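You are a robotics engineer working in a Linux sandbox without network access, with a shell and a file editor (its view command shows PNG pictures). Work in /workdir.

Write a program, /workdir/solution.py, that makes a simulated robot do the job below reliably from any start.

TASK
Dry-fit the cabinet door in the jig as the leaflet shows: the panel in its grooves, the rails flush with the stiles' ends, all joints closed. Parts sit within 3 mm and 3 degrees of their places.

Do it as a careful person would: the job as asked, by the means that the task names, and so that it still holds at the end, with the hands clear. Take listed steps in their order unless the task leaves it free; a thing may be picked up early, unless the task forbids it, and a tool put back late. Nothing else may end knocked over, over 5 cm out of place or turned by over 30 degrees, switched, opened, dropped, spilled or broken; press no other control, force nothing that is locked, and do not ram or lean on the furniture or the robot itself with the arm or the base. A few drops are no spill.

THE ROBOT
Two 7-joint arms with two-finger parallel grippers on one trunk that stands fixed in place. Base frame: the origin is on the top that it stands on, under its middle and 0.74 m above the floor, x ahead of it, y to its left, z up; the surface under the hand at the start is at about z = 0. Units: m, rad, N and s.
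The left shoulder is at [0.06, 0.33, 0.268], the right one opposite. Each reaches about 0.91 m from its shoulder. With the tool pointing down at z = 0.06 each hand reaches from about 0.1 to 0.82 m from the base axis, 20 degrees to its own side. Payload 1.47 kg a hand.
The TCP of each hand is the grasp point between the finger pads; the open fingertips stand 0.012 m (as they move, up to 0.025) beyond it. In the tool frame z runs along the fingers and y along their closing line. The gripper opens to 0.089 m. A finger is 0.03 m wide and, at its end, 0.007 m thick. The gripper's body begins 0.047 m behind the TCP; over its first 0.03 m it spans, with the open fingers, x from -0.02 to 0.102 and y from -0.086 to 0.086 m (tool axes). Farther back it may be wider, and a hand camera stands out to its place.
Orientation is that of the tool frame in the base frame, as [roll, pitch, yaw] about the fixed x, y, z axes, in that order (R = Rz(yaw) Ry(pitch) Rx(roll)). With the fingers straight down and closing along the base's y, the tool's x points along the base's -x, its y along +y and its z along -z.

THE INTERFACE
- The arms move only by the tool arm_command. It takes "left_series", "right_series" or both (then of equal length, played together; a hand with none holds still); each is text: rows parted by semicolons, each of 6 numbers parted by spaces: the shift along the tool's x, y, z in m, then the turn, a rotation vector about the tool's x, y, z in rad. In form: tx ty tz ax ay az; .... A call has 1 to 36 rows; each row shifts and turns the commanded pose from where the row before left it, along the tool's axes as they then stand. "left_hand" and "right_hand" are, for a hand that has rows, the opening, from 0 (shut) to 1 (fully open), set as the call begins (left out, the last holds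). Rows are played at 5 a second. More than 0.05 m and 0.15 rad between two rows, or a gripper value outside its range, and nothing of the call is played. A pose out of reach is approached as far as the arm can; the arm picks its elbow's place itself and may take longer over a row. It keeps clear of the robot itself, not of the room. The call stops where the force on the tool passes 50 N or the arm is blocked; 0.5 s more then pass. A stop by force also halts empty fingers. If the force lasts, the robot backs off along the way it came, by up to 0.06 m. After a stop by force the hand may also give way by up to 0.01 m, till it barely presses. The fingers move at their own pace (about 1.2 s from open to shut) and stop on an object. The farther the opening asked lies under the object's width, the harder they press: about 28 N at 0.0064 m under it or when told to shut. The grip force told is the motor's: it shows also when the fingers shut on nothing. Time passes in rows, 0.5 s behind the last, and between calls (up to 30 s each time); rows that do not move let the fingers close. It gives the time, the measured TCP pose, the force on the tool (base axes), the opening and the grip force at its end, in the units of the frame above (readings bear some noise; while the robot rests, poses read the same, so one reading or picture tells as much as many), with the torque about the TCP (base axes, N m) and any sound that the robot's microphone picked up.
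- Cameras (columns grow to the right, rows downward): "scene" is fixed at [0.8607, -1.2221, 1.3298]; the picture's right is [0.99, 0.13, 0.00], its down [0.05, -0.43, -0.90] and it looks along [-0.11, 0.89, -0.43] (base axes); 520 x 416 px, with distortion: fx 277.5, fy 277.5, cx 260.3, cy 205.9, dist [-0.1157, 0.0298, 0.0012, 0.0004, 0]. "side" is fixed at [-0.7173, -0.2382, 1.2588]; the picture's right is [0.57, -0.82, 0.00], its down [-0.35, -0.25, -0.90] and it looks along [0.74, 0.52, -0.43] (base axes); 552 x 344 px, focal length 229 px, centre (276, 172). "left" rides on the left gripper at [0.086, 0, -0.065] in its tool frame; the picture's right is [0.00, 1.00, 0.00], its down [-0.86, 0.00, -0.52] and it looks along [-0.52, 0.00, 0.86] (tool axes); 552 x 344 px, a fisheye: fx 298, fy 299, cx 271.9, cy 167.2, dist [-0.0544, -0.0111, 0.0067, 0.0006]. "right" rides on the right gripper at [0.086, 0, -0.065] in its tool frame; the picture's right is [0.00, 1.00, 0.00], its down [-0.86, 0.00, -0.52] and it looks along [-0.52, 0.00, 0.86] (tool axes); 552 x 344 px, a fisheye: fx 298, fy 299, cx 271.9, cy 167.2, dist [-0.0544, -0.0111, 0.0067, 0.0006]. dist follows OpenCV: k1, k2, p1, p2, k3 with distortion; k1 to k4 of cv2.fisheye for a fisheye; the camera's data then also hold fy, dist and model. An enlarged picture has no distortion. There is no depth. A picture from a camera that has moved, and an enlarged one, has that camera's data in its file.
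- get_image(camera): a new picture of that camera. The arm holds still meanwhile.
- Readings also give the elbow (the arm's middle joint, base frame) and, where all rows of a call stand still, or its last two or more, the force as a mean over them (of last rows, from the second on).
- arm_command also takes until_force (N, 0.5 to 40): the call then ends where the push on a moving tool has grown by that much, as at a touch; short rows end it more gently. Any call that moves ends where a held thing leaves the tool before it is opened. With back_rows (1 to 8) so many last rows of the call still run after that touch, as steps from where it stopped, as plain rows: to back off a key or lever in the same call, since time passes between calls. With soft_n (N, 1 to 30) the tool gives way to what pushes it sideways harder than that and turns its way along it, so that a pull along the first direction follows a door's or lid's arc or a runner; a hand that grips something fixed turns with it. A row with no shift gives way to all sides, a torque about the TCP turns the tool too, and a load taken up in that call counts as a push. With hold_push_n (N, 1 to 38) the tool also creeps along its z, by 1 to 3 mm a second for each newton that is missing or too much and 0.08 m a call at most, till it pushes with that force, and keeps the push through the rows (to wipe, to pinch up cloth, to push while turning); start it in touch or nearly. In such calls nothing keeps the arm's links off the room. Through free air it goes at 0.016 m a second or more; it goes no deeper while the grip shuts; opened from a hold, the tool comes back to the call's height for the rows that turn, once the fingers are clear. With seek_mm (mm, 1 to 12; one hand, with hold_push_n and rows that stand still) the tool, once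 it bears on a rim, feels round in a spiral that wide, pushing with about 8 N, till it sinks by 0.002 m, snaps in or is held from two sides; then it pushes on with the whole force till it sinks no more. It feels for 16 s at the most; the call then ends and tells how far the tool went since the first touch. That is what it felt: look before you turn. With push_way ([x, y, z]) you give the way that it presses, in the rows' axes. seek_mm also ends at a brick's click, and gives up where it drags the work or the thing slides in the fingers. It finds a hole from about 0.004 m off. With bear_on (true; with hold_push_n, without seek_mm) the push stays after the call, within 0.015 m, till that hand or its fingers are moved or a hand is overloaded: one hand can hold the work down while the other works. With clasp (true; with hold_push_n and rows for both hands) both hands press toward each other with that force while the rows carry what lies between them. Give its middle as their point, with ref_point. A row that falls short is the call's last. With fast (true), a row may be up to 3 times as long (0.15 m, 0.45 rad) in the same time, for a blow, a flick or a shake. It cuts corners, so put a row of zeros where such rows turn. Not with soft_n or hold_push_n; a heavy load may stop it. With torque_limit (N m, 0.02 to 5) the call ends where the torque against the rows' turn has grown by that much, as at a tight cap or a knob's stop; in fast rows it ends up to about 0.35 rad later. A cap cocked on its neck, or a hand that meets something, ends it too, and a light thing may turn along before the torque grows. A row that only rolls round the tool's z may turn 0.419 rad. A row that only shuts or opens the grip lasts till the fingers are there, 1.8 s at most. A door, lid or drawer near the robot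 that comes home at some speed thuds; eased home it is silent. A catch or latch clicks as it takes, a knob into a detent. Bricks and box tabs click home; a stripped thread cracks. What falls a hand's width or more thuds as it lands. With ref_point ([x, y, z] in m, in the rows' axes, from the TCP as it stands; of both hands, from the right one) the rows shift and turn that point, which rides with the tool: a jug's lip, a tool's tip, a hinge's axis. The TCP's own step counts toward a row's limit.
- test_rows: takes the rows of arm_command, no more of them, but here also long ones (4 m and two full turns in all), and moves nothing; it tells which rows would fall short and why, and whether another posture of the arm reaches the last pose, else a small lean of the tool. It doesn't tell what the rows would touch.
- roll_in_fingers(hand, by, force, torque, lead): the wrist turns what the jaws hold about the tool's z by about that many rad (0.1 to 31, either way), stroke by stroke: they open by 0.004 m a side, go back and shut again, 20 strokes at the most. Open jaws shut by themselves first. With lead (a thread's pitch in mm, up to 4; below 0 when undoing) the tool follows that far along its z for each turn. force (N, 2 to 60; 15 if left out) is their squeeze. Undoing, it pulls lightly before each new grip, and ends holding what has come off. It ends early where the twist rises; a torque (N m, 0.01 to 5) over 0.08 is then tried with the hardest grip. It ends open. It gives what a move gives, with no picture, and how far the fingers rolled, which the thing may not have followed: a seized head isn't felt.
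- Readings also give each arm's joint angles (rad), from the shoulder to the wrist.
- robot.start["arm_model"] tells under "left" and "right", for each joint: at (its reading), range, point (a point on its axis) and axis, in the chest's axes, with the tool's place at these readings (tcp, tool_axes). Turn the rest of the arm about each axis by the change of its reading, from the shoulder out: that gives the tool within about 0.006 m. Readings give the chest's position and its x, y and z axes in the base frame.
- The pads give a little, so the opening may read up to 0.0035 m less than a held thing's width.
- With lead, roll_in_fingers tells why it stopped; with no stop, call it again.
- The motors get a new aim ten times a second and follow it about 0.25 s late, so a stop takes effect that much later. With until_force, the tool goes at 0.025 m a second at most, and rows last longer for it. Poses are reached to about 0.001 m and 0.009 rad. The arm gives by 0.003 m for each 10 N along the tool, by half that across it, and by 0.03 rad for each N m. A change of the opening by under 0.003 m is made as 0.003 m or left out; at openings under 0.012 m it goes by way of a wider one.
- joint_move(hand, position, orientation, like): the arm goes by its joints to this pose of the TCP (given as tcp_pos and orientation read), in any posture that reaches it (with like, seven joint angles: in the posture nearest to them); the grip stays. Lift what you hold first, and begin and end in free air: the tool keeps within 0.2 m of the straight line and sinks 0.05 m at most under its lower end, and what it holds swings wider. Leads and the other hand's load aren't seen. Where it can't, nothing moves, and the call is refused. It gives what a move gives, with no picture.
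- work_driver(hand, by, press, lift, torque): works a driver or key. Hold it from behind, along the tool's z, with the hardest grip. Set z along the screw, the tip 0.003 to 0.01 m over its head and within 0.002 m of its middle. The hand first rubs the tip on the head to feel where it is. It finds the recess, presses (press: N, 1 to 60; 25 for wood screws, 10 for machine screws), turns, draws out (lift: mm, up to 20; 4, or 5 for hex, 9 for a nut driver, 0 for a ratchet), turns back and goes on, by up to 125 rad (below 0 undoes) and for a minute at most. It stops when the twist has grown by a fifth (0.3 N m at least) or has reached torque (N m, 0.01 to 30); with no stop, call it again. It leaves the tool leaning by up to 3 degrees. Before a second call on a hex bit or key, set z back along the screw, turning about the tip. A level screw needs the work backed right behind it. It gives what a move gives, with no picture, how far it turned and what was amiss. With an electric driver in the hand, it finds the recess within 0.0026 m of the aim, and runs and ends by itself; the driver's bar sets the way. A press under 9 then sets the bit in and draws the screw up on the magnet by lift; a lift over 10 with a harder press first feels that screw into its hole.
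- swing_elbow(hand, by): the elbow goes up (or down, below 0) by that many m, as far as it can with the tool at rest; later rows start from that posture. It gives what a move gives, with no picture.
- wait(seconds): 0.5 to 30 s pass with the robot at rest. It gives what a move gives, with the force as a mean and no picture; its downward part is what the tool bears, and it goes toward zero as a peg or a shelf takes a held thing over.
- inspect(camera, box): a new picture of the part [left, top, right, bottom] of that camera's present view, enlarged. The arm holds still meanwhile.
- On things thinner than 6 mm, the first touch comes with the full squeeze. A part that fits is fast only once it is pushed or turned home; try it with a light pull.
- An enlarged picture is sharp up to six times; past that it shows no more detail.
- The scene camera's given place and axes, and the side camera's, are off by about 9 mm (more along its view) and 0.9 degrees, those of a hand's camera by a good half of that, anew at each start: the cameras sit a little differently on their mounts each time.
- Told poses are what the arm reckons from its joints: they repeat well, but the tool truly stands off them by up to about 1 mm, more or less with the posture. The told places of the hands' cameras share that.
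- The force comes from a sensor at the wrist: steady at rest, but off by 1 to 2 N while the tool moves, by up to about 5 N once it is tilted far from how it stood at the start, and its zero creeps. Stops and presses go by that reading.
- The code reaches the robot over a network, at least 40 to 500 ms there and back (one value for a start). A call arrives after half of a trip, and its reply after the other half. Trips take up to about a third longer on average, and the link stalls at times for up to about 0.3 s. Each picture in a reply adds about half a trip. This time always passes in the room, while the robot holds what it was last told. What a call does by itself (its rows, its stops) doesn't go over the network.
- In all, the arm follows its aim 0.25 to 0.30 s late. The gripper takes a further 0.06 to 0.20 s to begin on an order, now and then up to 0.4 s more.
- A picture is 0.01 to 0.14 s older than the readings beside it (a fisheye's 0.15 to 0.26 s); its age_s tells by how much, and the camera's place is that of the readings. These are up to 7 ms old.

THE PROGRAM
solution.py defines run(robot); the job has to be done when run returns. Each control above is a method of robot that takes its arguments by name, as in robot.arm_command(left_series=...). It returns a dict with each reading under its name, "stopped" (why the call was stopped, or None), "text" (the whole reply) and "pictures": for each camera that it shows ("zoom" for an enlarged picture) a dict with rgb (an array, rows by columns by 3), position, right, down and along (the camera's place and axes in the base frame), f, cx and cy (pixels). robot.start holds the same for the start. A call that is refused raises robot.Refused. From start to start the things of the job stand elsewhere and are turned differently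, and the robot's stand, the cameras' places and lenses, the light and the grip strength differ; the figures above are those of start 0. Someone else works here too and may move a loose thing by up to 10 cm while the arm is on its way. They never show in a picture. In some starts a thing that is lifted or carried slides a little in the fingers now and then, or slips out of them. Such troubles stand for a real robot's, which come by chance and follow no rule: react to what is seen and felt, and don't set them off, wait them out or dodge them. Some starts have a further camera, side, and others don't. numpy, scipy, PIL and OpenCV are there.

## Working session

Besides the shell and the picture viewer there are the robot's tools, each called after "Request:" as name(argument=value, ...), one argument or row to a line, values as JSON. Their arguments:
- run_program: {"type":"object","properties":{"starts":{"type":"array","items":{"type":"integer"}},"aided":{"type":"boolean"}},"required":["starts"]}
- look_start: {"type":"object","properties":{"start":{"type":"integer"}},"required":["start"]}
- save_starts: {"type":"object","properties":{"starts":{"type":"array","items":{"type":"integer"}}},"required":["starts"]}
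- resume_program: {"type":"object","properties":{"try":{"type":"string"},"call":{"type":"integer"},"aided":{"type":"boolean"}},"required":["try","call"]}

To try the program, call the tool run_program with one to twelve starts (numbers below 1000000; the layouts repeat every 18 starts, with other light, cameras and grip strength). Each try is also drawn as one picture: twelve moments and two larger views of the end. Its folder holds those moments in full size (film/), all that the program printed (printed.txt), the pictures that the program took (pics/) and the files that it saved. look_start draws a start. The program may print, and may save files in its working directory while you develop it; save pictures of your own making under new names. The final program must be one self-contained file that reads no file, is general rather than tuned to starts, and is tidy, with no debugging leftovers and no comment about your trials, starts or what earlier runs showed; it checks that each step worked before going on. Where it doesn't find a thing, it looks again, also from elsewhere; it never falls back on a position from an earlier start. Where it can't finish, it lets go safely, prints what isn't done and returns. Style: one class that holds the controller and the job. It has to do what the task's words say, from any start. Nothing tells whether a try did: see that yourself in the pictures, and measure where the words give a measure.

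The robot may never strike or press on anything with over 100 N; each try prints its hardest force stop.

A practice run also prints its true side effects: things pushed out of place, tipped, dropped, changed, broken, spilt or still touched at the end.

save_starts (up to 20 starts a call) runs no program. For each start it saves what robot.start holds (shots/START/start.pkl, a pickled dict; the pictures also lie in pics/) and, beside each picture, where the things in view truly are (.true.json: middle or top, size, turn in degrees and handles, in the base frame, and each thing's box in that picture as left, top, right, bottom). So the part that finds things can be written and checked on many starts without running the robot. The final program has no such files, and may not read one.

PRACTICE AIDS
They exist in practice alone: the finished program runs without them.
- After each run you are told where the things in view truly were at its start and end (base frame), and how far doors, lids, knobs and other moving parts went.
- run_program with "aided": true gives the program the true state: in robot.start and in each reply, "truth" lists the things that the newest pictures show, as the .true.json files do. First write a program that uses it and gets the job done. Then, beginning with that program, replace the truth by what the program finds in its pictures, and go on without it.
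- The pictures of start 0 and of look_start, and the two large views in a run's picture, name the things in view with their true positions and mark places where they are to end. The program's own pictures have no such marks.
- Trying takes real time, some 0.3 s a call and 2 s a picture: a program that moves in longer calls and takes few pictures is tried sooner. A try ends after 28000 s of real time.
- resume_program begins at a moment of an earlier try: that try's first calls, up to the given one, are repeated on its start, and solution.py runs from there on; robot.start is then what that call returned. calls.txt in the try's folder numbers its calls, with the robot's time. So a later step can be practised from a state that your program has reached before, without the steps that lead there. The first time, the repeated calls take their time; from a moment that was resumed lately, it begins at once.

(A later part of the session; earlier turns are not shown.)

```bash
cd /workdir && wc -l src/*.py && ls dev runs
```

```text
    79 src/00_head.py
   125 src/10_shape.py
   397 src/20_arm.py
    49 src/30_look.py
   179 src/40_fit.py
   182 src/45_find.py
   105 src/50_grasp.py
   407 src/60_handle.py
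   119 src/70_job.py
    92 src/80_run.py
  1734 total
dev:
arm_nodes.npy
base0.py
build
coll.py
collect1.py
collect2.py
collect3.py
ctl.py
ctl2.py
ed.py
esc.py
fake.py
fitarm.py
fitjig.py
kin.py
lay.py
main.py
meas.py
mont.py
off.py
pics.py
pk.py
py
scenes
sil.py
stub.py
t_carry.py
t_esc.py
t_esc2.py
t_fake.py
t_find.py
t_plan.py
t_reach.py
tri.py
vis.py
watch.py

runs:
002_start0
003_start0
004_start0
005_start0
005_start1
005_start13
005_start2
005_start4
005_start6
006_start13
006_start3
008_start0
008_start11
008_start13
008_start14
008_start15
008_start3
008_start6
009_start14
010_start14
011_start14
012_start14
013_start14
016_start14
016_start37
016_start5
017_start14
018_start0
018_start12
019_start1
019_start11
019_start13
019_start2
019_start3
019_start5
019_start7
019_start9
020_start10
020_start14
020_start15
020_start16
020_start17
020_start4
020_start41
020_start6
020_start8
021_start12
022_start12
023_start0
023_start14
023_start2
023_start5
024_start0
024_start1
024_start14
024_start2
024_start3
024_start4
024_start5
024_start7
```

```bash
cd /workdir && cat src/00_head.py src/10_shape.py
```

```text
"""Dry-fit a cabinet door upright in its jig: bottom stile, two rails, panel, top stile.

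Poses are 4 x 4 matrices in the base frame. Lengths are in m; shapes are drawn up in mm.
"""
import itertools
from functools import partial
from types import SimpleNamespace as Record

import cv2
import numpy as np
from scipy.spatial import ConvexHull
from scipy.spatial.distance import cdist
from scipy.spatial.transform import Rotation


def frame(shift=(0, 0, 0), turn=(0, 0, 0)):
    """Pose from a shift and a turn, given as a rotation vector or matrix."""
    pose = np.eye(4)
    pose[:3, :3] = turn if np.ndim(turn) == 2 else Rotation.from_rotvec(turn).as_matrix()
    pose[:3, 3] = shift
    return pose


def motion(pose):
    """Shift and rotation vector of a pose, or of a stack of poses."""
    turn = Rotation.from_matrix(pose[..., :3, :3]).as_rotvec()
    return np.concatenate([pose[..., :3, 3], turn], -1)


def moved(pose, points):
    """Points carried by a pose, or by each of a stack of poses."""
    return points @ np.swapaxes(pose[..., :3, :3], -1, -2) + pose[..., None, :3, 3]


def length(vectors):
    return np.sqrt(np.einsum('...i,...i', vectors, vectors))


def unit(vectors):
    return vectors / (length(vectors)[..., None] + 1e-12)


inverse = np.linalg.inv


class DoorFitter:
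    OTHER = {'left': 'right', 'right': 'left'}
    DOWN = np.diag([-1.0, 1, -1])
    SHEET = frame([0, -0.0965, 0.007], [-np.pi / 6, 0, 0])
    # How far a fit may shift and turn a thing, a camera on its mount, or the camera for one view.
    ON_BENCH = np.array([0.01, 0.01, 0, 0, 0, 0.05])
    LOOSE = np.array([0.005, 0.005, 0.005, 0.1, 0.1, 0.1])
    AT_HAND = np.array([0.001, 0.001, 0.001, 0.001, 0.001, 0.001])
    IN_GRIP = np.array([0.004, 0.0005, 0.004, 0.004, 0.08, 0.004])
    ON_EDGE = np.array([0.004, 0.002, 0.001, 0.05, 0.002, 0.02])
    ON_MOUNT = np.array([0.006, 0.006, 0.012, 0.012, 0.012, 0.012])
    IN_VIEW = np.array([0.0015, 0.0015, 0.0015, 0.005, 0.005, 0.005])

    def __init__(self, robot):
        self.robot, self.state = robot, robot.start
        self.random = np.random.default_rng(0)
        self.hand_shapes, self.at_rest, self.relooks, self.bench_views = {}, None, 0, []
        self.arms = {hand: self.build_arm(hand) for hand in self.OTHER}
        self.jig = Record(name='jig', shape=self.jig_shape(), pose=None)
        self.wall = Record(name='rod over the left arm', shape=self.room_shape(), pose=None)
        self.leaflet = Record(name='leaflet', shape=self.leaflet_shape(), pose=None)
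        self.bench = Record(shape=self.shape([self.block(0, 800, -700, 800, -50, 0)], 0.5), pose=np.eye(4))
        self.door_height, self.last_seen = 0.11, None
        self.boards = {hand: Record(shape=shape, pose=None) for hand, shape in zip(('right', 'left'), self.board_shapes())}
        self.stile, self.rail, self.panel = self.part_kinds()
        self.loose, self.fitted = [], []
        # The parts' places in the leaflet's order, and the heights over them at which a part is lined up.
        seats = [('bottom stile', self.stile, frame([0, 0, 0.0485]), [0.095]),
                 ('first rail', self.rail, frame([0.0918, 0, 0.115]), [0.048, 0.014]),
                 ('second rail', self.rail, frame([-0.0918, 0, 0.115], [0, 0, np.pi]), [0.048, 0.014]),
                 ('panel', self.panel, frame([0, 0, 0.114]), [0.099]),
                 ('top stile', self.stile, frame([0, 0, 0.1815], [np.pi, 0, 0]), [0.015])]
        self.seats = [Record(name=name, kind=kind, in_jig=pose, stages=stages, part=None) for name, kind, pose, stages in seats]

    # ------------------------------------------------------------------ shapes

    @staticmethod
    def prism(outline, axis, low, high):
        """The two end faces of a convex outline drawn out along an axis."""
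        return np.array([np.insert(np.array(outline, float), axis, end, axis=1) for end in (low, high)]) / 1000

    def block(self, x0, x1, y0, y1, z0, z1):
        return self.prism([(x0, y0), (x1, y0), (x1, y1), (x0, y1)], 2, z0, z1)

    def shape(self, prisms, step=0.004):
        """A solid of prisms: its faces' planes and points along its sharp edges, with their directions."""
        planes = [np.unique(ConvexHull(p.reshape(-1, 3)).equations.round(7), axis=0) for p in prisms]
        points, ways = [], []
        for ends in prisms:
            for a, b in [*zip(*ends), *zip(ends.reshape(-1, 3), np.roll(ends, 1, 1).reshape(-1, 3))]:
                count = max(1, round(length(b - a) / step))
                points += list(np.linspace(a, b, 2 * count + 1)[1::2])
                ways += [unit(b - a)] * count
        shape = Record(planes=planes, corners=np.vstack([p.reshape(-1, 3) for p in prisms]))
        points, ways = np.array(points), np.array(ways)
        across = unit(np.cross(ways, [0.53, 0.61, 0.59]))
        angles = np.linspace(0, 2 * np.pi, 72, endpoint=False)[:, None, None]
        ring = points + 2e-4 * (np.cos(angles) * across + np.sin(angles) * np.cross(ways, across))
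        filled = (self.depth(shape, ring) < 1e-6).mean(0)
        sharp = (np.abs(filled - 0.5) > 0.03) & (filled < 0.97)
        shape.points, shape.ways = points[sharp], ways[sharp]
        shape.low, shape.high = shape.corners.min(0), shape.corners.max(0)
        return shape

    @staticmethod
    def depth(shape, points):
        """How far points lie outside a shape, at least; negative inside."""
        flat = points.reshape(-1, 3).T
        return np.min([(p[:, :3] @ flat + p[:, 3:]).max(0) for p in shape.planes], 0).reshape(points.shape[:-1])

    @staticmethod
    def hidden(thing, eye, points):
        """Which points the thing hides from the eye."""
        local = moved(inverse(thing.pose), np.vstack([eye, points]))
        hidden = np.zeros(len(points), bool)
        for planes in thing.shape.planes:
            rate = planes[:, :3] @ (local[1:] - local[0]).T + 1e-12
            cut = -(planes[:, :3] @ local[0] + planes[:, 3] + 2e-4)[:, None] / rate
            hidden |= np.where(rate < 0, cut, 0).max(0) < np.where(rate > 0, cut, 1).min(0)
        return hidden

    def jig_shape(self):
        """Steel plate, wooden base, two end posts and four cheeks; x runs along the door."""
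        prisms = [self.block(-145, 145, -70, 70, 0, 8), self.block(-145, 145, -50, 50, 8, 20)]
        for a in (1, -1):
            post = np.array([(121, 20), (145, 20), (145, 110), (125, 110), (121, 102)])
            cheek = np.array([(10, 20), (40, 20), (40, 50), (13, 50), (10, 45.7)])
            prisms.append(self.prism(post * [a, 1], 1, -19, 19))
            prisms += [self.prism(cheek * [b, 1], 0, 50 * a, 110 * a) for b in (1, -1)]
        return self.shape(prisms, 0.006)

    def board_shapes(self):
        """The two boards on which the parts were laid out; their slots run along x."""
        signs = (1, -1)
        cleats = [self.block(70 * a, 110 * a, y * b, (y + 9) * b, 9, 21) for a in signs for b in signs for y in (14.5, 46.5)]
        strips = [self.block(-90, 90, y * b, (y + 11.5) * b, 9, 23) for b in signs for y in (29.5, 49)]
        return (self.shape([self.block(-130, 130, -75, 75, 0, 9), *cleats], 0.006),
                self.shape([self.block(-95, 95, -85, 85, 0, 9), *strips], 0.006))

    def part_kinds(self):
        """The door's parts about their middles, standing as in the jig. A stile's groove is up, a rail's toward -x."""
        tenons = [(3.1, 45), (1.8, 47.3), (-1.8, 47.3), (-3.1, 45), (-3.1, -45), (-1.8, -47.3), (1.8, -47.3), (3.1, -45)]
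        stile = [self.block(-120, 120, -9.5, 9.5, -28.5, 18.5)]
        rail = [self.block(-18.5, 28.5, -9.5, 9.5, -38, 38), self.prism(tenons, 0, -18.5, 28.5)]
        for b in (1, -1):
            stile.append(self.block(-120, 120, 3.55 * b, 9.5 * b, 18.5, 28.5))
            rail.append(self.block(-28.5, -18.5, 3.55 * b, 9.5 * b, -38, 38))
        panel = [self.block(-71.7, 71.7, -2.7, 2.7, -46.7, 46.7)]
        same, about_x, about_y, about_z = [frame(turn=turn) for turn in np.pi * np.eye(4, 3, -1)]
        by_a_tenon = [frame([0, 0, z]) @ turn for z in (0, 0.01, -0.01) for turn in (same, about_z)]
        return (self.kind('stile', stile, (240, 19, 57), [same, about_z], [same, about_x]),
                self.kind('rail', rail, (57, 19, 76), [same, about_x], by_a_tenon),
                self.kind('panel', panel, (144, 6, 94), [same, about_x, about_y, about_z], [same]))

    def kind(self, name, prisms, size, alike, confused):
        """A kind of part. alike are the turns that leave it unchanged, confused the moves that leave it looking much the same."""
        shape = self.shape(prisms)
        marks = [np.linspace(-half, half, 2 * int(half / 0.016) + 3)[1::2] for half in shape.high]
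        shape.filling = np.array(list(itertools.product(*marks)))
        kind = Record(name=name, shape=shape, size=np.array(size) / 1000, alike=np.array(alike), confused=np.array(confused))
        kind.grasps = self.grasps(kind)
        return kind

    def room_shape(self):
        """The bench top ahead of the stud, and the rod with its plate on that stud, from the stud's foot."""
        ring = [(8.6 * np.cos(a), 460 + 8.6 * np.sin(a)) for a in np.arange(4) * np.pi / 2]
        shape = self.shape([self.block(100, 702, -1080, 133, -1, 0), self.block(-25, 25, -1, 4, 420, 500),
                            self.prism(ring, 1, -374, 0)], 0.012)
        real = np.abs(shape.points[:, 0] - 0.1) > 1e-4
        shape.points, shape.ways = shape.points[real], shape.ways[real]
        return shape

    def leaflet_shape(self):
        """The sheet, leaning back toward +y, with its two printed frames."""
        blocks = [self.block(-209, 209, 0, 1, 0, 299), self.block(-200, 200, -0.4, 0, 7.5, 137.5),
                  self.block(-200, 200, -0.4, 0, 138.5, 268)]
        return self.shape([moved(self.SHEET, block) for block in blocks], 0.012)

    @staticmethod
    def fingertip(opening):
        """How far the fingertips stand beyond the TCP: the fingers swing on parallel links."""
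        return np.sqrt(0.055 ** 2 - (opening / 2 - 0.009) ** 2) - 0.030

    def hand_shape(self, opening):
        """Fingers, their links, the gripper's body and the camera, in the tool frame."""
        key = round(opening * 500)
        if key not in self.hand_shapes:
            tip = 1000 * self.fingertip(opening)
            finger = np.array([(0, 0), (7, 0), (33, -56), (33, -68), (0, -68)]) + [key, tip]
            prisms = [self.prism(finger * [a, 1], 0, -15.5, 15.5) for a in (1, -1)]
            prisms += [self.block(-20, 20, -key / 2 - 64, key / 2 + 64, -90, -45),
                       self.block(-40, 40, -52, 52, -200, -77), self.block(40, 103, -20, 20, -120, -46),
                       self.block(-75, -40, -25, 25, -125, -77)]
            self.hand_shapes[key] = self.shape(prisms, 0.005)
        return self.hand_shapes[key]

    def hand(self, hand):
        return Record(shape=self.hand_shape(self.state[hand + '_grip_width']), pose=self.tool(hand))
```

```bash
cd /workdir && cat src/20_arm.py
```

```text
    # ------------------------------------------------------------------ arms

    # Joint ranges that keep well off the stops and keep the hand off its own forearm.
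    LOW = np.array([-2.5, -1.7, -2.5, 0.6, -2.3, 0.0, -2.75])
    HIGH = np.array([2.5, 1.7, 2.5, 2.95, 2.3, 2.55, 2.75])
    # Each link is the hull of a few balls (x, y, z, radius): right arm, all joints at zero.
    LINKS = [[(0, 75, 270, 50), (20, 75, 382, 48), (-20, 75, 382, 48), (0, 0, 385, 47)],
             [(0, 0, 440, 43), (0, 0, 498, 42), (47, 35, 564, 38), (53, -40, 560, 41)],
             [(53, -73, 560, 40), (-26, -72, 646, 39), (-25, 0, 642, 43), (-25, 0, 715, 43)],
             [(-25, 0, 745, 42), (-25, -50, 830, 32), (-25, -53, 903, 37)],
             [(-25, 25, 903, 37), (-25, -20, 903, 37), (-101, 0, 893, 38), (-101, 0, 960, 40)],
             [(-101, 0, 1000, 40), (-101, 0, 1080, 40)]]
    # Fingers and camera as balls in the tool frame.
    HAND = [(0, 57, -60, 32), (0, -57, -60, 32), (0, 50, -20, 24), (0, -50, -20, 24), (0, 40, 5, 22),
            (0, -40, 5, 22), (0, 0, 5, 24), (88, 0, -68, 26), (60, 0, -100, 18), (-45, 0, -90, 30)]

    def build_arm(self, hand):
        """Screw axes and collision balls of an arm, with all its joints at zero."""
        told = self.robot.start['arm_model'][hand]
        undo, screws = frame([0, 0, 0.268]), []
        for point, axis, angle in zip(told['point'], unit(np.array(told['axis'])), told['at']):
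            point, axis = moved(undo, np.array([point]))[0], undo[:3, :3] @ axis
            screw = np.zeros((4, 4))
            screw[:3] = np.c_[np.cross(np.eye(3), axis), np.cross(point, axis)]
            screws.append(screw)
            undo = frame(point, -axis * angle) @ frame(-point) @ undo
        axes = Rotation.from_matrix(np.transpose(told['tool_axes'])).as_matrix()
        tool = undo @ frame(told['tcp'], axes)
        side = 1 if hand == 'left' else -1
        foot = np.array([0.06, 0.33 * side, 0])
        balls = []
        for corners in self.LINKS:
            corners = np.array(corners) / 1000 * [1, -side, 1, 1] + np.r_[foot, 0]
            between = [np.linspace(a, b, int(length(a - b) / 0.025) + 2)[1:-1]
                       for a, b in itertools.combinations(corners, 2)]
            balls.append(np.vstack([corners, *between]))
        return Record(hand=hand, screws=np.array(screws), tool=tool, foot=foot, balls=balls,
                      elbow=foot + [[0.0525, 0, 0.561]], load=None, rest=None, mount=Record(pose=np.eye(4)))

    def joints(self, hand):
        return np.array(self.state[hand + '_joint angles'])

    def tool(self, hand):
        turn = Rotation.from_euler('xyz', self.state[hand + '_orientation']).as_matrix()
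        return frame(self.state[hand + '_tcp_pos'], turn)

    def links(self, hand, postures):
        """How each link is displaced from the zero posture: [posture, link, 4, 4]."""
        screws, angles = self.arms[hand].screws, np.atleast_2d(postures)[..., None, None]
        links = np.eye(4) + np.sin(angles) * screws + (1 - np.cos(angles)) * (screws @ screws)
        for i in range(1, 7):
            links[:, i] = links[:, i - 1] @ links[:, i]
        return links

    def forward(self, hand, postures):
        """Tool poses and Jacobians, with turns weighted by 0.3 m."""
        arm, links = self.arms[hand], self.links(hand, postures)
        tools = links[:, 6] @ arm.tool
        axes = np.einsum('bnij,nj->bni', links[..., :3, :3], arm.screws[:, [2, 0, 1], [1, 2, 0]])
        shifts = np.einsum('bnij,nj->bni', links[..., :3, :3], arm.screws[:, :3, 3])
        shifts += np.cross(axes, tools[:, None, :3, 3] - links[..., :3, 3])
        return tools, np.concatenate([shifts, 0.3 * axes], 2).transpose(0, 2, 1)

    def elbow_height(self, hand, postures):
        return moved(self.links(hand, postures)[:, 2], self.arms[hand].elbow)[:, 0, 2]

    def swivel(self, hand, postures):
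        """The joint motion that leaves the tool at rest, the elbow's rise along it, the arm's ease."""
        _, gains, ways = np.linalg.svd(self.forward(hand, postures)[1])
        way = ways[:, 6]
        rise = (self.elbow_height(hand, postures + 1e-3 * way) - self.elbow_height(hand, postures - 1e-3 * way)) / 2e-3
        return way, rise, gains[:, 5]

    def reach(self, hand, postures, tools, rounds):
        """Bring postures to tool poses by the least joint motion, as the rows do."""
        for _ in range(rounds):
            now, jacobian = self.forward(hand, postures)
            turn = motion(tools @ inverse(now))[:, 3:]
            miss = np.c_[(tools - now)[:, :3, 3], 0.3 * turn]
            across = jacobian.transpose(0, 2, 1)
            step = (across @ np.linalg.solve(jacobian @ across + 2e-5 * np.eye(6), miss[..., None]))[..., 0]
            postures = postures + step / np.maximum(1, length(step) / 0.5)[:, None]
        return postures, length(miss)

    def predict(self, hand, posture, tools):
        """The postures that rows through these tool poses lead to; None if one is out of reach."""
        postures = [posture[None]]
        for tool in tools:
            posture, miss = self.reach(hand, postures[-1], tool, 4)
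            if miss[0] > 0.002:
                return None
            postures.append(posture)
        return np.vstack(postures)

    def body(self, hand, postures):
        """The balls' middles [posture, link, ball, 3] and radii [link, ball]. The last link is the hand with its load."""
        arm, links = self.arms[hand], self.links(hand, postures)
        grip = np.array(self.HAND) / 1000
        if arm.load:
            middles = moved(arm.load.in_hand, arm.load.shape.filling)
            grip = np.r_[grip, np.c_[middles, np.full(len(middles), 0.02)]]
        balls = np.array([np.resize(some, (32, 4)) for some in [*arm.balls, grip]])
        return moved(np.concatenate([links[:, 1:], links[:, 6:] @ arm.tool], 1), balls[..., :3]), balls[..., 3]

    @staticmethod
    def box(low, high, pose=np.eye(4), rounding=0.0):
        low, high = np.array(low), np.array(high)
        return Record(into=inverse(pose @ frame((low + high) / 2)), half=(high - low) / 2, rounding=rounding)

    @staticmethod
    def distance(box, points):
        out = np.abs(points @ box.into[:3, :3].T + box.into[:3, 3]) - box.half
        deepest = np.maximum(np.maximum(out[..., 0], out[..., 1]), out[..., 2])
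        return length(np.maximum(out, 0)) + np.minimum(deepest, 0) - box.rounding

    def gaps(self, hand, postures, low=False, other=None):
        """Room between each link and each obstacle: [posture, pair].

        Gaps count for more near the shoulder, where a link strays less from its plan. Unless low,
        the hand has to stay above the work. other is the other arm's posture, by default its present one.
        """
        peer, foot = self.OTHER[hand], self.arms[hand].foot
        middles, radii = self.body(hand, postures)
        centres = middles.mean(2)
        sizes = (length(middles[0] - centres[0, :, None]) + radii).max(1)
        peer_middles, peer_radii = self.body(peer, self.joints(peer) if other is None else other)

        def to_peer(points):
            apart = cdist(points.reshape(-1, 3), peer_middles.reshape(-1, 3)) - peer_radii.ravel()
            return apart.min(1).reshape(points.shape[:-1])

        boxes = [self.box(foot, foot + [0, 0, 0.3], rounding=0.1), *self.work_space(), *self.fixtures()]
        gaps = []
        for distance in [*(partial(self.distance, box) for box in boxes), to_peer]:
            near = np.nonzero(distance(centres) - sizes < 0.06)
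            gaps.append(np.full(centres.shape[:2], 0.06))
            gaps[-1][near] = (distance(middles[near]) - radii[near[1]]).min(1, initial=0.06)
        gaps = np.stack(gaps, 2)
        gaps[:, :4, 0] = 1
        if low:
            gaps[:, 5:, 1:3] = 1
            gaps[:, 5:, -2] = gaps[:, 6, -1] = 1
        gaps[:, 0] *= 5
        gaps[:, 1] *= 1.5
        return gaps.reshape(len(gaps), -1)

    def strain(self, hand, postures, gaps=None):
        """Terms that grow as a posture nears an obstacle, a joint stop or a singularity."""
        gaps = self.gaps(hand, postures) if gaps is None else gaps
        tight = np.maximum(1 - gaps / 0.06, 0) ** 2 + 3 * np.maximum(1 - gaps / 0.02, 0) ** 2
        over = np.maximum(np.maximum(self.LOW - postures, postures - self.HIGH) + 0.15, 0)
        stiff = np.maximum(0.06 - self.swivel(hand, postures)[2], 0)
        return np.c_[12 * tight, 8 * over, 60 * stiff]

    def allowed(self, hand, postures):
        """Which postures are in range, with the left elbow ahead of the rod and no shoulder beyond the leaflet's corner."""
        turns = np.linspace(self.joints(hand), postures, 7).reshape(-1, 7)
        shoulder = self.arms[hand].balls[0][:1]
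        room = self.distance(self.fixtures()[-1], moved(self.links(hand, turns)[:, 0], shoulder[:, :3])) - shoulder[0, 3]
        return (np.all((postures > self.LOW) & (postures < self.HIGH), 1) & ((postures[:, 1] > 0.25) | (hand == 'right'))
                & (room.reshape(7, -1).min(0) > min(0.003, room[0, 0] - 0.003)))

    def postures_at(self, hand, tool):
        """Postures that hold the tool at a pose, with the elbow anywhere from one side over the top to the other."""
        arm = self.arms[hand]
        wrist = tool[:3, 3] - 0.25 * tool[:3, 2] - arm.foot - [0, 0, 0.268]
        if length(wrist) > 0.72:
            return np.zeros((0, 7))
        sense, bend = arm.screws[0, 1, 0], np.arccos((length(wrist) - 0.06) / 0.67)
        side, swivels = unit(np.cross([0, 0, 1], wrist)), np.linspace(-1.5, 1.5, 19)[:, None]
        out = np.cos(swivels) * np.cross(unit(wrist), side) + np.sin(swivels) * side
        upper = np.cos(bend + 0.25) * unit(wrist) + np.sin(bend + 0.25) * out
        forward = np.where((upper @ (wrist * [1, 1, 0]) > 0) | (hand == 'left'), 1, -1)[:, None]
        hinge = forward * unit(np.cross([0, 0, 1], upper))
        seeds = np.zeros((len(swivels), 7))
        seeds[:, 0] = sense * np.arctan2(-hinge[:, 0], hinge[:, 1])
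        seeds[:, 1] = forward[:, 0] * np.arccos(upper[:, 2])
        seeds[:, 2] = arm.screws[2, 1, 0] * np.arctan2(hinge @ wrist, np.cross(hinge, upper) @ wrist)
        seeds[:, 3] = 2 * bend + 0.4
        pointing = tool[:3, 2] @ self.links(hand, seeds)[:, 3, :3, :3]
        seeds[:, 4] = arm.screws[4, 1, 0] * np.arctan2(pointing[:, 1], pointing[:, 0])
        seeds[:, 5] = np.arccos(pointing[:, 2].clip(-1, 1))
        local = inverse(self.forward(hand, seeds)[0]) @ tool
        seeds[:, 6] = np.arctan2(local[:, 1, 0], local[:, 0, 0]) * arm.screws[6, 1, 0]
        postures, miss = self.reach(hand, seeds, tool, 8)
        postures[:, 6] = (postures[:, 6] + np.pi) % (2 * np.pi) - np.pi
        return postures[(miss < 5e-4) & self.allowed(hand, postures)]

    def posture_for(self, hand, *tools, **where):
        """The easiest posture at the first of these poses from which rows lead down through the rest, and its cost."""
        ways = self.postures_at(hand, tools[-1])[:, None]
        for tool in self.line(tools[::-1], 0.04):
            if len(ways):
                postures, miss = self.reach(hand, ways[:, 0], tool, 4)
                ways = np.concatenate([postures[:, None], ways], 1)[(miss < 0.002) & self.allowed(hand, postures)]
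        if len(ways):
            ways = ways[self.gaps(hand, ways[:, 0], **where).min(1) > 0.012]
        if not len(ways):
            return None, np.inf
        postures = ways.reshape(-1, 7)
        gaps = self.gaps(hand, postures, low=len(tools) > 1, **where)
        costs = np.where(gaps.min(1) > 0.018, length(self.strain(hand, postures, gaps)), np.inf)
        costs = min(len(tools), 2) * costs.reshape(len(ways), -1).max(1) + np.minimum(ways[:, -1, 2] ** 2, 2)
        return ways[costs.argmin(), 0] if costs.min() < np.inf else None, costs.min()

    # ------------------------------------------------------------------ planning

    @staticmethod
    def spaced(path, step):
        """The same path through joint space, with evenly spaced nodes."""
        path = np.asarray(path)
        run = np.r_[0, np.cumsum(length(np.diff(path, axis=0) * [1, 1.5, 1, 1, 0.6, 0.6, 0.4]))]
        marks = np.linspace(0, run[-1], int(run[-1] / step) + 2)
        return np.transpose([np.interp(marks, run, angles) for angles in path.T])

    def explore(self, hand, start, goal):
        """A free path between two postures: trees grow from both till they meet."""
        trees = []
        for root in (start, goal):
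            nodes = [root]
            while self.gaps(hand, nodes[-1]).min() < 0.02 and len(nodes) < 25:
                tries = nodes[-1] + self.random.normal(0, 0.012, (60, 7))
                nodes.append(tries[length(self.strain(hand, tries)).argmin()])
            trees.append(Record(nodes=nodes, parents=list(range(-1, len(nodes) - 1))))

        def grow(tree, aim, need):
            last = length((np.array(tree.nodes) - aim) * [1, 1.5, 0.8, 0.8, 0.3, 0.3, 0.1]).argmin()
            line = self.spaced([tree.nodes[last], aim], 0.05)[1:]
            for piece in np.array_split(line, (len(line) + 3) // 4):
                if self.gaps(hand, piece).min() < need:
                    return False
                tree.nodes.append(piece[-1])
                tree.parents.append(last)
                last = len(tree.nodes) - 1
            return True

        def branch(tree, node):
            return (branch(tree, tree.parents[node]) if tree.parents[node] >= 0 else []) + [tree.nodes[node]]

        for attempt in range(6000):
            need = max(0.015 - attempt * 4e-6, 0.003)
            one, other = trees[attempt % 2], trees[1 - attempt % 2]
            count = len(one.nodes)
            if attempt:
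                near = one.nodes[self.random.integers(count)]
                aim = near + self.random.uniform(0, 0.5) * (other.nodes[0] - near) + self.random.normal(0, 0.6, 7)
                grow(one, np.clip(aim, self.LOW + 0.3, self.HIGH - 0.3), need)
            if (len(one.nodes) > count or not attempt) and grow(other, one.nodes[-1], need):
                return np.array(branch(trees[0], -1) + branch(trees[1], -1)[::-1])
        raise RuntimeError(f'the {hand} arm has no free way')

    def ease(self, hand, path, rounds):
        """Pull a path short, above all a load's, away from obstacles, and into motions that rows and elbow swings can make."""
        load = self.arms[hand].load

        def terms(paths):
            steps = np.diff(paths, axis=1).reshape(-1, 7)
            middles = (paths[:, 1:] + paths[:, :-1]).reshape(-1, 7) / 2
            way, rise, _ = self.swivel(hand, middles)
            swing = way * (np.sum(way * steps, 1) * (1.5 + 25 * np.exp(-(rise / 0.03) ** 2)))[:, None]
            strain = self.strain(hand, middles) * np.sqrt(length(steps) ** 2 + 1e-4)[:, None]
            if load:
                places = (self.forward(hand, paths.reshape(-1, 7))[0] @ load.in_hand)[:, :3, 3].reshape(len(paths), -1, 3)
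                strain = np.c_[strain, 25 * np.diff(places, axis=1).reshape(-1, 3)]
            return np.c_[steps * [1, 1.5, 1, 1, 0.6, 0.6, 0.4], swing, strain].reshape(len(paths), len(path) - 1, -1)

        for turn in range(rounds):
            path = self.spaced(path, 0.12) if turn % 5 == 0 else path
            count = len(path)
            if count < 3:
                break
            nudged = np.tile(path, (15, 1, 1))
            for k in range(14):
                nudged[k, k // 7::2, k % 7] += 1e-4
            values = terms(nudged)
            slopes = ((values[:14] - values[14]) / 1e-4).transpose(1, 0, 2)
            curve, pull = np.zeros((7 * count, 7 * count)), np.zeros(7 * count)
            for i, slope in enumerate(slopes):
                slope, span = np.roll(slope, 7 * (i % 2), 0), slice(7 * i, 7 * i + 14)
                curve[span, span] += slope @ slope.T
                pull[span] += slope @ values[14, i]
            tries = np.tile(path, (7, 1, 1))
            for trial, damping in zip(tries, (0.03, 0.2, 1, 5, 30, 300)):
                step = np.linalg.solve(curve[7:-7, 7:-7] + damping * np.eye(7 * count - 14), pull[7:-7])
                trial[1:-1] -= step.reshape(-1, 7) / max(1, np.abs(step).max() / 0.2)
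            costs = (terms(tries) ** 2).sum((1, 2))
            path = tries[costs.argmin()]
            if costs.min() > 0.997 * costs[-1]:
                break
        return self.spaced(path, 0.06)

    def plan(self, hand, goal):
        """A path to a posture: the straight one where that is well clear."""
        path = self.spaced([self.joints(hand), goal], 0.06)
        expected = self.predict(hand, path[0], self.forward(hand, path[1:])[0])
        if (expected is None or self.arms[hand].load or length(expected[-1] - goal) > 0.5
                or self.gaps(hand, expected).min() < 0.045):
            return self.ease(hand, self.explore(hand, path[0], goal), 80)
        return expected

    # ------------------------------------------------------------------ moving

    @staticmethod
    def line(poses, step=0.03):
        """Poses along straight lines between the given ones, a row apart; the first is left out."""
        out = []
        for a, b in zip(poses, poses[1:]):
            move = motion(inverse(a) @ b)
            count = int(max(length(move[:3]) / step, length(move[3:]) / (4 * step))) + 1
            out += [a @ frame(move[:3] * k / count, move[3:] * k / count) for k in range(1, count + 1)]
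        return out

    def play(self, hand, poses, step=0.03, opening=None, **options):
        """Take the tool from where it stands through the poses. Returns why it stopped early, or None."""
        poses = [self.tool(hand), *poses]
        poses = np.array(poses[:1] + self.line(poses, step))
        rows = motion(inverse(poses[:-1]) @ poses[1:])
        if opening is not None:
            options[hand + '_hand'] = float(np.clip(opening / 0.089, 0, 1))
        for first in range(0, len(rows), 36):
            options[hand + '_series'] = ';'.join(' '.join(f'{v:.6f}' for v in row) for row in rows[first:first + 36])
            self.state = self.robot.arm_command(**options)
            self.check_grips()
            if self.state['stopped']:
                return self.state['stopped']
        return None

    def swing(self, hand, aim):
        """Swing the elbow toward a posture, where its height tells the way."""
        now = self.joints(hand)
        way = self.swivel(hand, now[None])[0][0]
        arc = now + np.linspace(0, way @ (aim - now), 5)[:, None] * way
        arc = self.reach(hand, arc, self.forward(hand, now)[0][0], 3)[0]
        rises = np.diff(self.elbow_height(hand, arc))
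        rise = rises[np.cumprod(rises * rises[0] > 0) > 0].sum()
        if abs(rise) > 0.002 and abs(rises[0]) > 0.012 * length(arc[1] - arc[0]):
            self.state = self.robot.swing_elbow(hand=hand, by=float(rise))

    def travel(self, hand, goal):
        self.follow(hand, self.plan(hand, goal))

    def rejoin(self, hand, path, rounds):
        """Bend the beginning of a path to where the arm truly is."""
        return np.vstack([self.ease(hand, np.vstack([self.joints(hand), path[:35]]), rounds), path[35:]])

    def follow(self, hand, path):
        """Go along a path of postures, in pieces short enough for the elbow to keep to it."""
        least, setbacks, came = 1, 0, [self.tool(hand)]
        for _ in range(200):
            tools, expected = self.forward(hand, path[:60])[0], path[:1]
            for tool in tools[1:]:
                expected = np.r_[expected, self.reach(hand, expected[-1:], tool, 3)[0]]
            room, steps = self.gaps(hand, expected).min(1), np.arange(len(tools))
            stray = length(self.body(hand, expected)[0] - self.body(hand, path[:60])[0])[:, 1].max(1) + 0.001 * steps
            safe = ((stray < 0.4 * room) | (steps <= least)) & (room > min(0.006, room[0] - 5e-4))
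            count = np.cumprod(safe).sum() - 1
            if count and not self.play(hand, tools[1:count + 1]):
                self.swing(hand, path[count])
                if count == len(path) - 1:
                    return
                came += list(tools[1:count + 1])
                least = least + 1 if length(self.joints(hand) - path[0]) < 0.1 else 1
                path = self.rejoin(hand, path[count + 1:], 4)
                continue
            got = length(expected[:count + 1] - self.joints(hand)).argmin()
            came += list(tools[1:got + 1])
            self.play(hand, came[:-8:-1], 0.015)
            came, setbacks = came[:-6] or came[:1], setbacks + 1
            if setbacks > 3:
                break
            path = self.rejoin(hand, path[got:], 60)
        raise RuntimeError(f'the {hand} arm does not get through')

    def fixtures(self):
        """Boxes round what stands near the arms: the camera mast, the room and, last, the leaflet."""
        boxes = [self.box([0, 0, -0.15], [0, 0, 0.59], frame([0, 0, 0.15], [0, -0.274, 0]), 0.02),
                 self.box([-0.11, -0.04, 0.78], [-0.11, 0.04, 0.78], rounding=0.05)]
        if self.wall.pose is not None:
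            at = self.wall.pose
            rod = self.box([0, -0.366, 0.46], [0, 0, 0.46], at, 0.009)
            stud = self.box([-0.045, 0.003, 0], [0.08, 0.05, 2], at)
            lamp = self.box([-0.125, -0.037, 0.45], [0.125, 0.037, 0.73], at @ frame([-0.354, -0.203, 0], [0, 0, 2.065]))
            beyond = [([-0.05, 0.41, 0], [0.05, 2, 2]), ([0, 0.5, 0], [1, 2, 2]), ([-1, -2, 0], [-0.31, 2, 2])]
            boxes += [rod, stud, lamp] + [self.box(low, high, at) for low, high in beyond]
        if self.leaflet.pose is not None:
            boxes.append(self.box([-0.21, 0, 0], [0.21, 0.002, 0.297], self.leaflet.pose @ self.SHEET, 0.009))
        else:
            boxes.append(self.box([0.13, -0.25, 0], [0.33, 0.25, 0.265]))
        return boxes

    def work_space(self):
        """Two boxes that a travelling hand stays out of: the loose parts' and the door's."""
        loose = self.box([0.2, -0.8, -0.1], [0.8, 0.9, 0.11])
        if self.jig.pose is None:
            return [loose, loose]
        return [loose, self.box([-0.125, -0.012, 0], [0.125, 0.012, self.door_height], self.jig.pose)]
```

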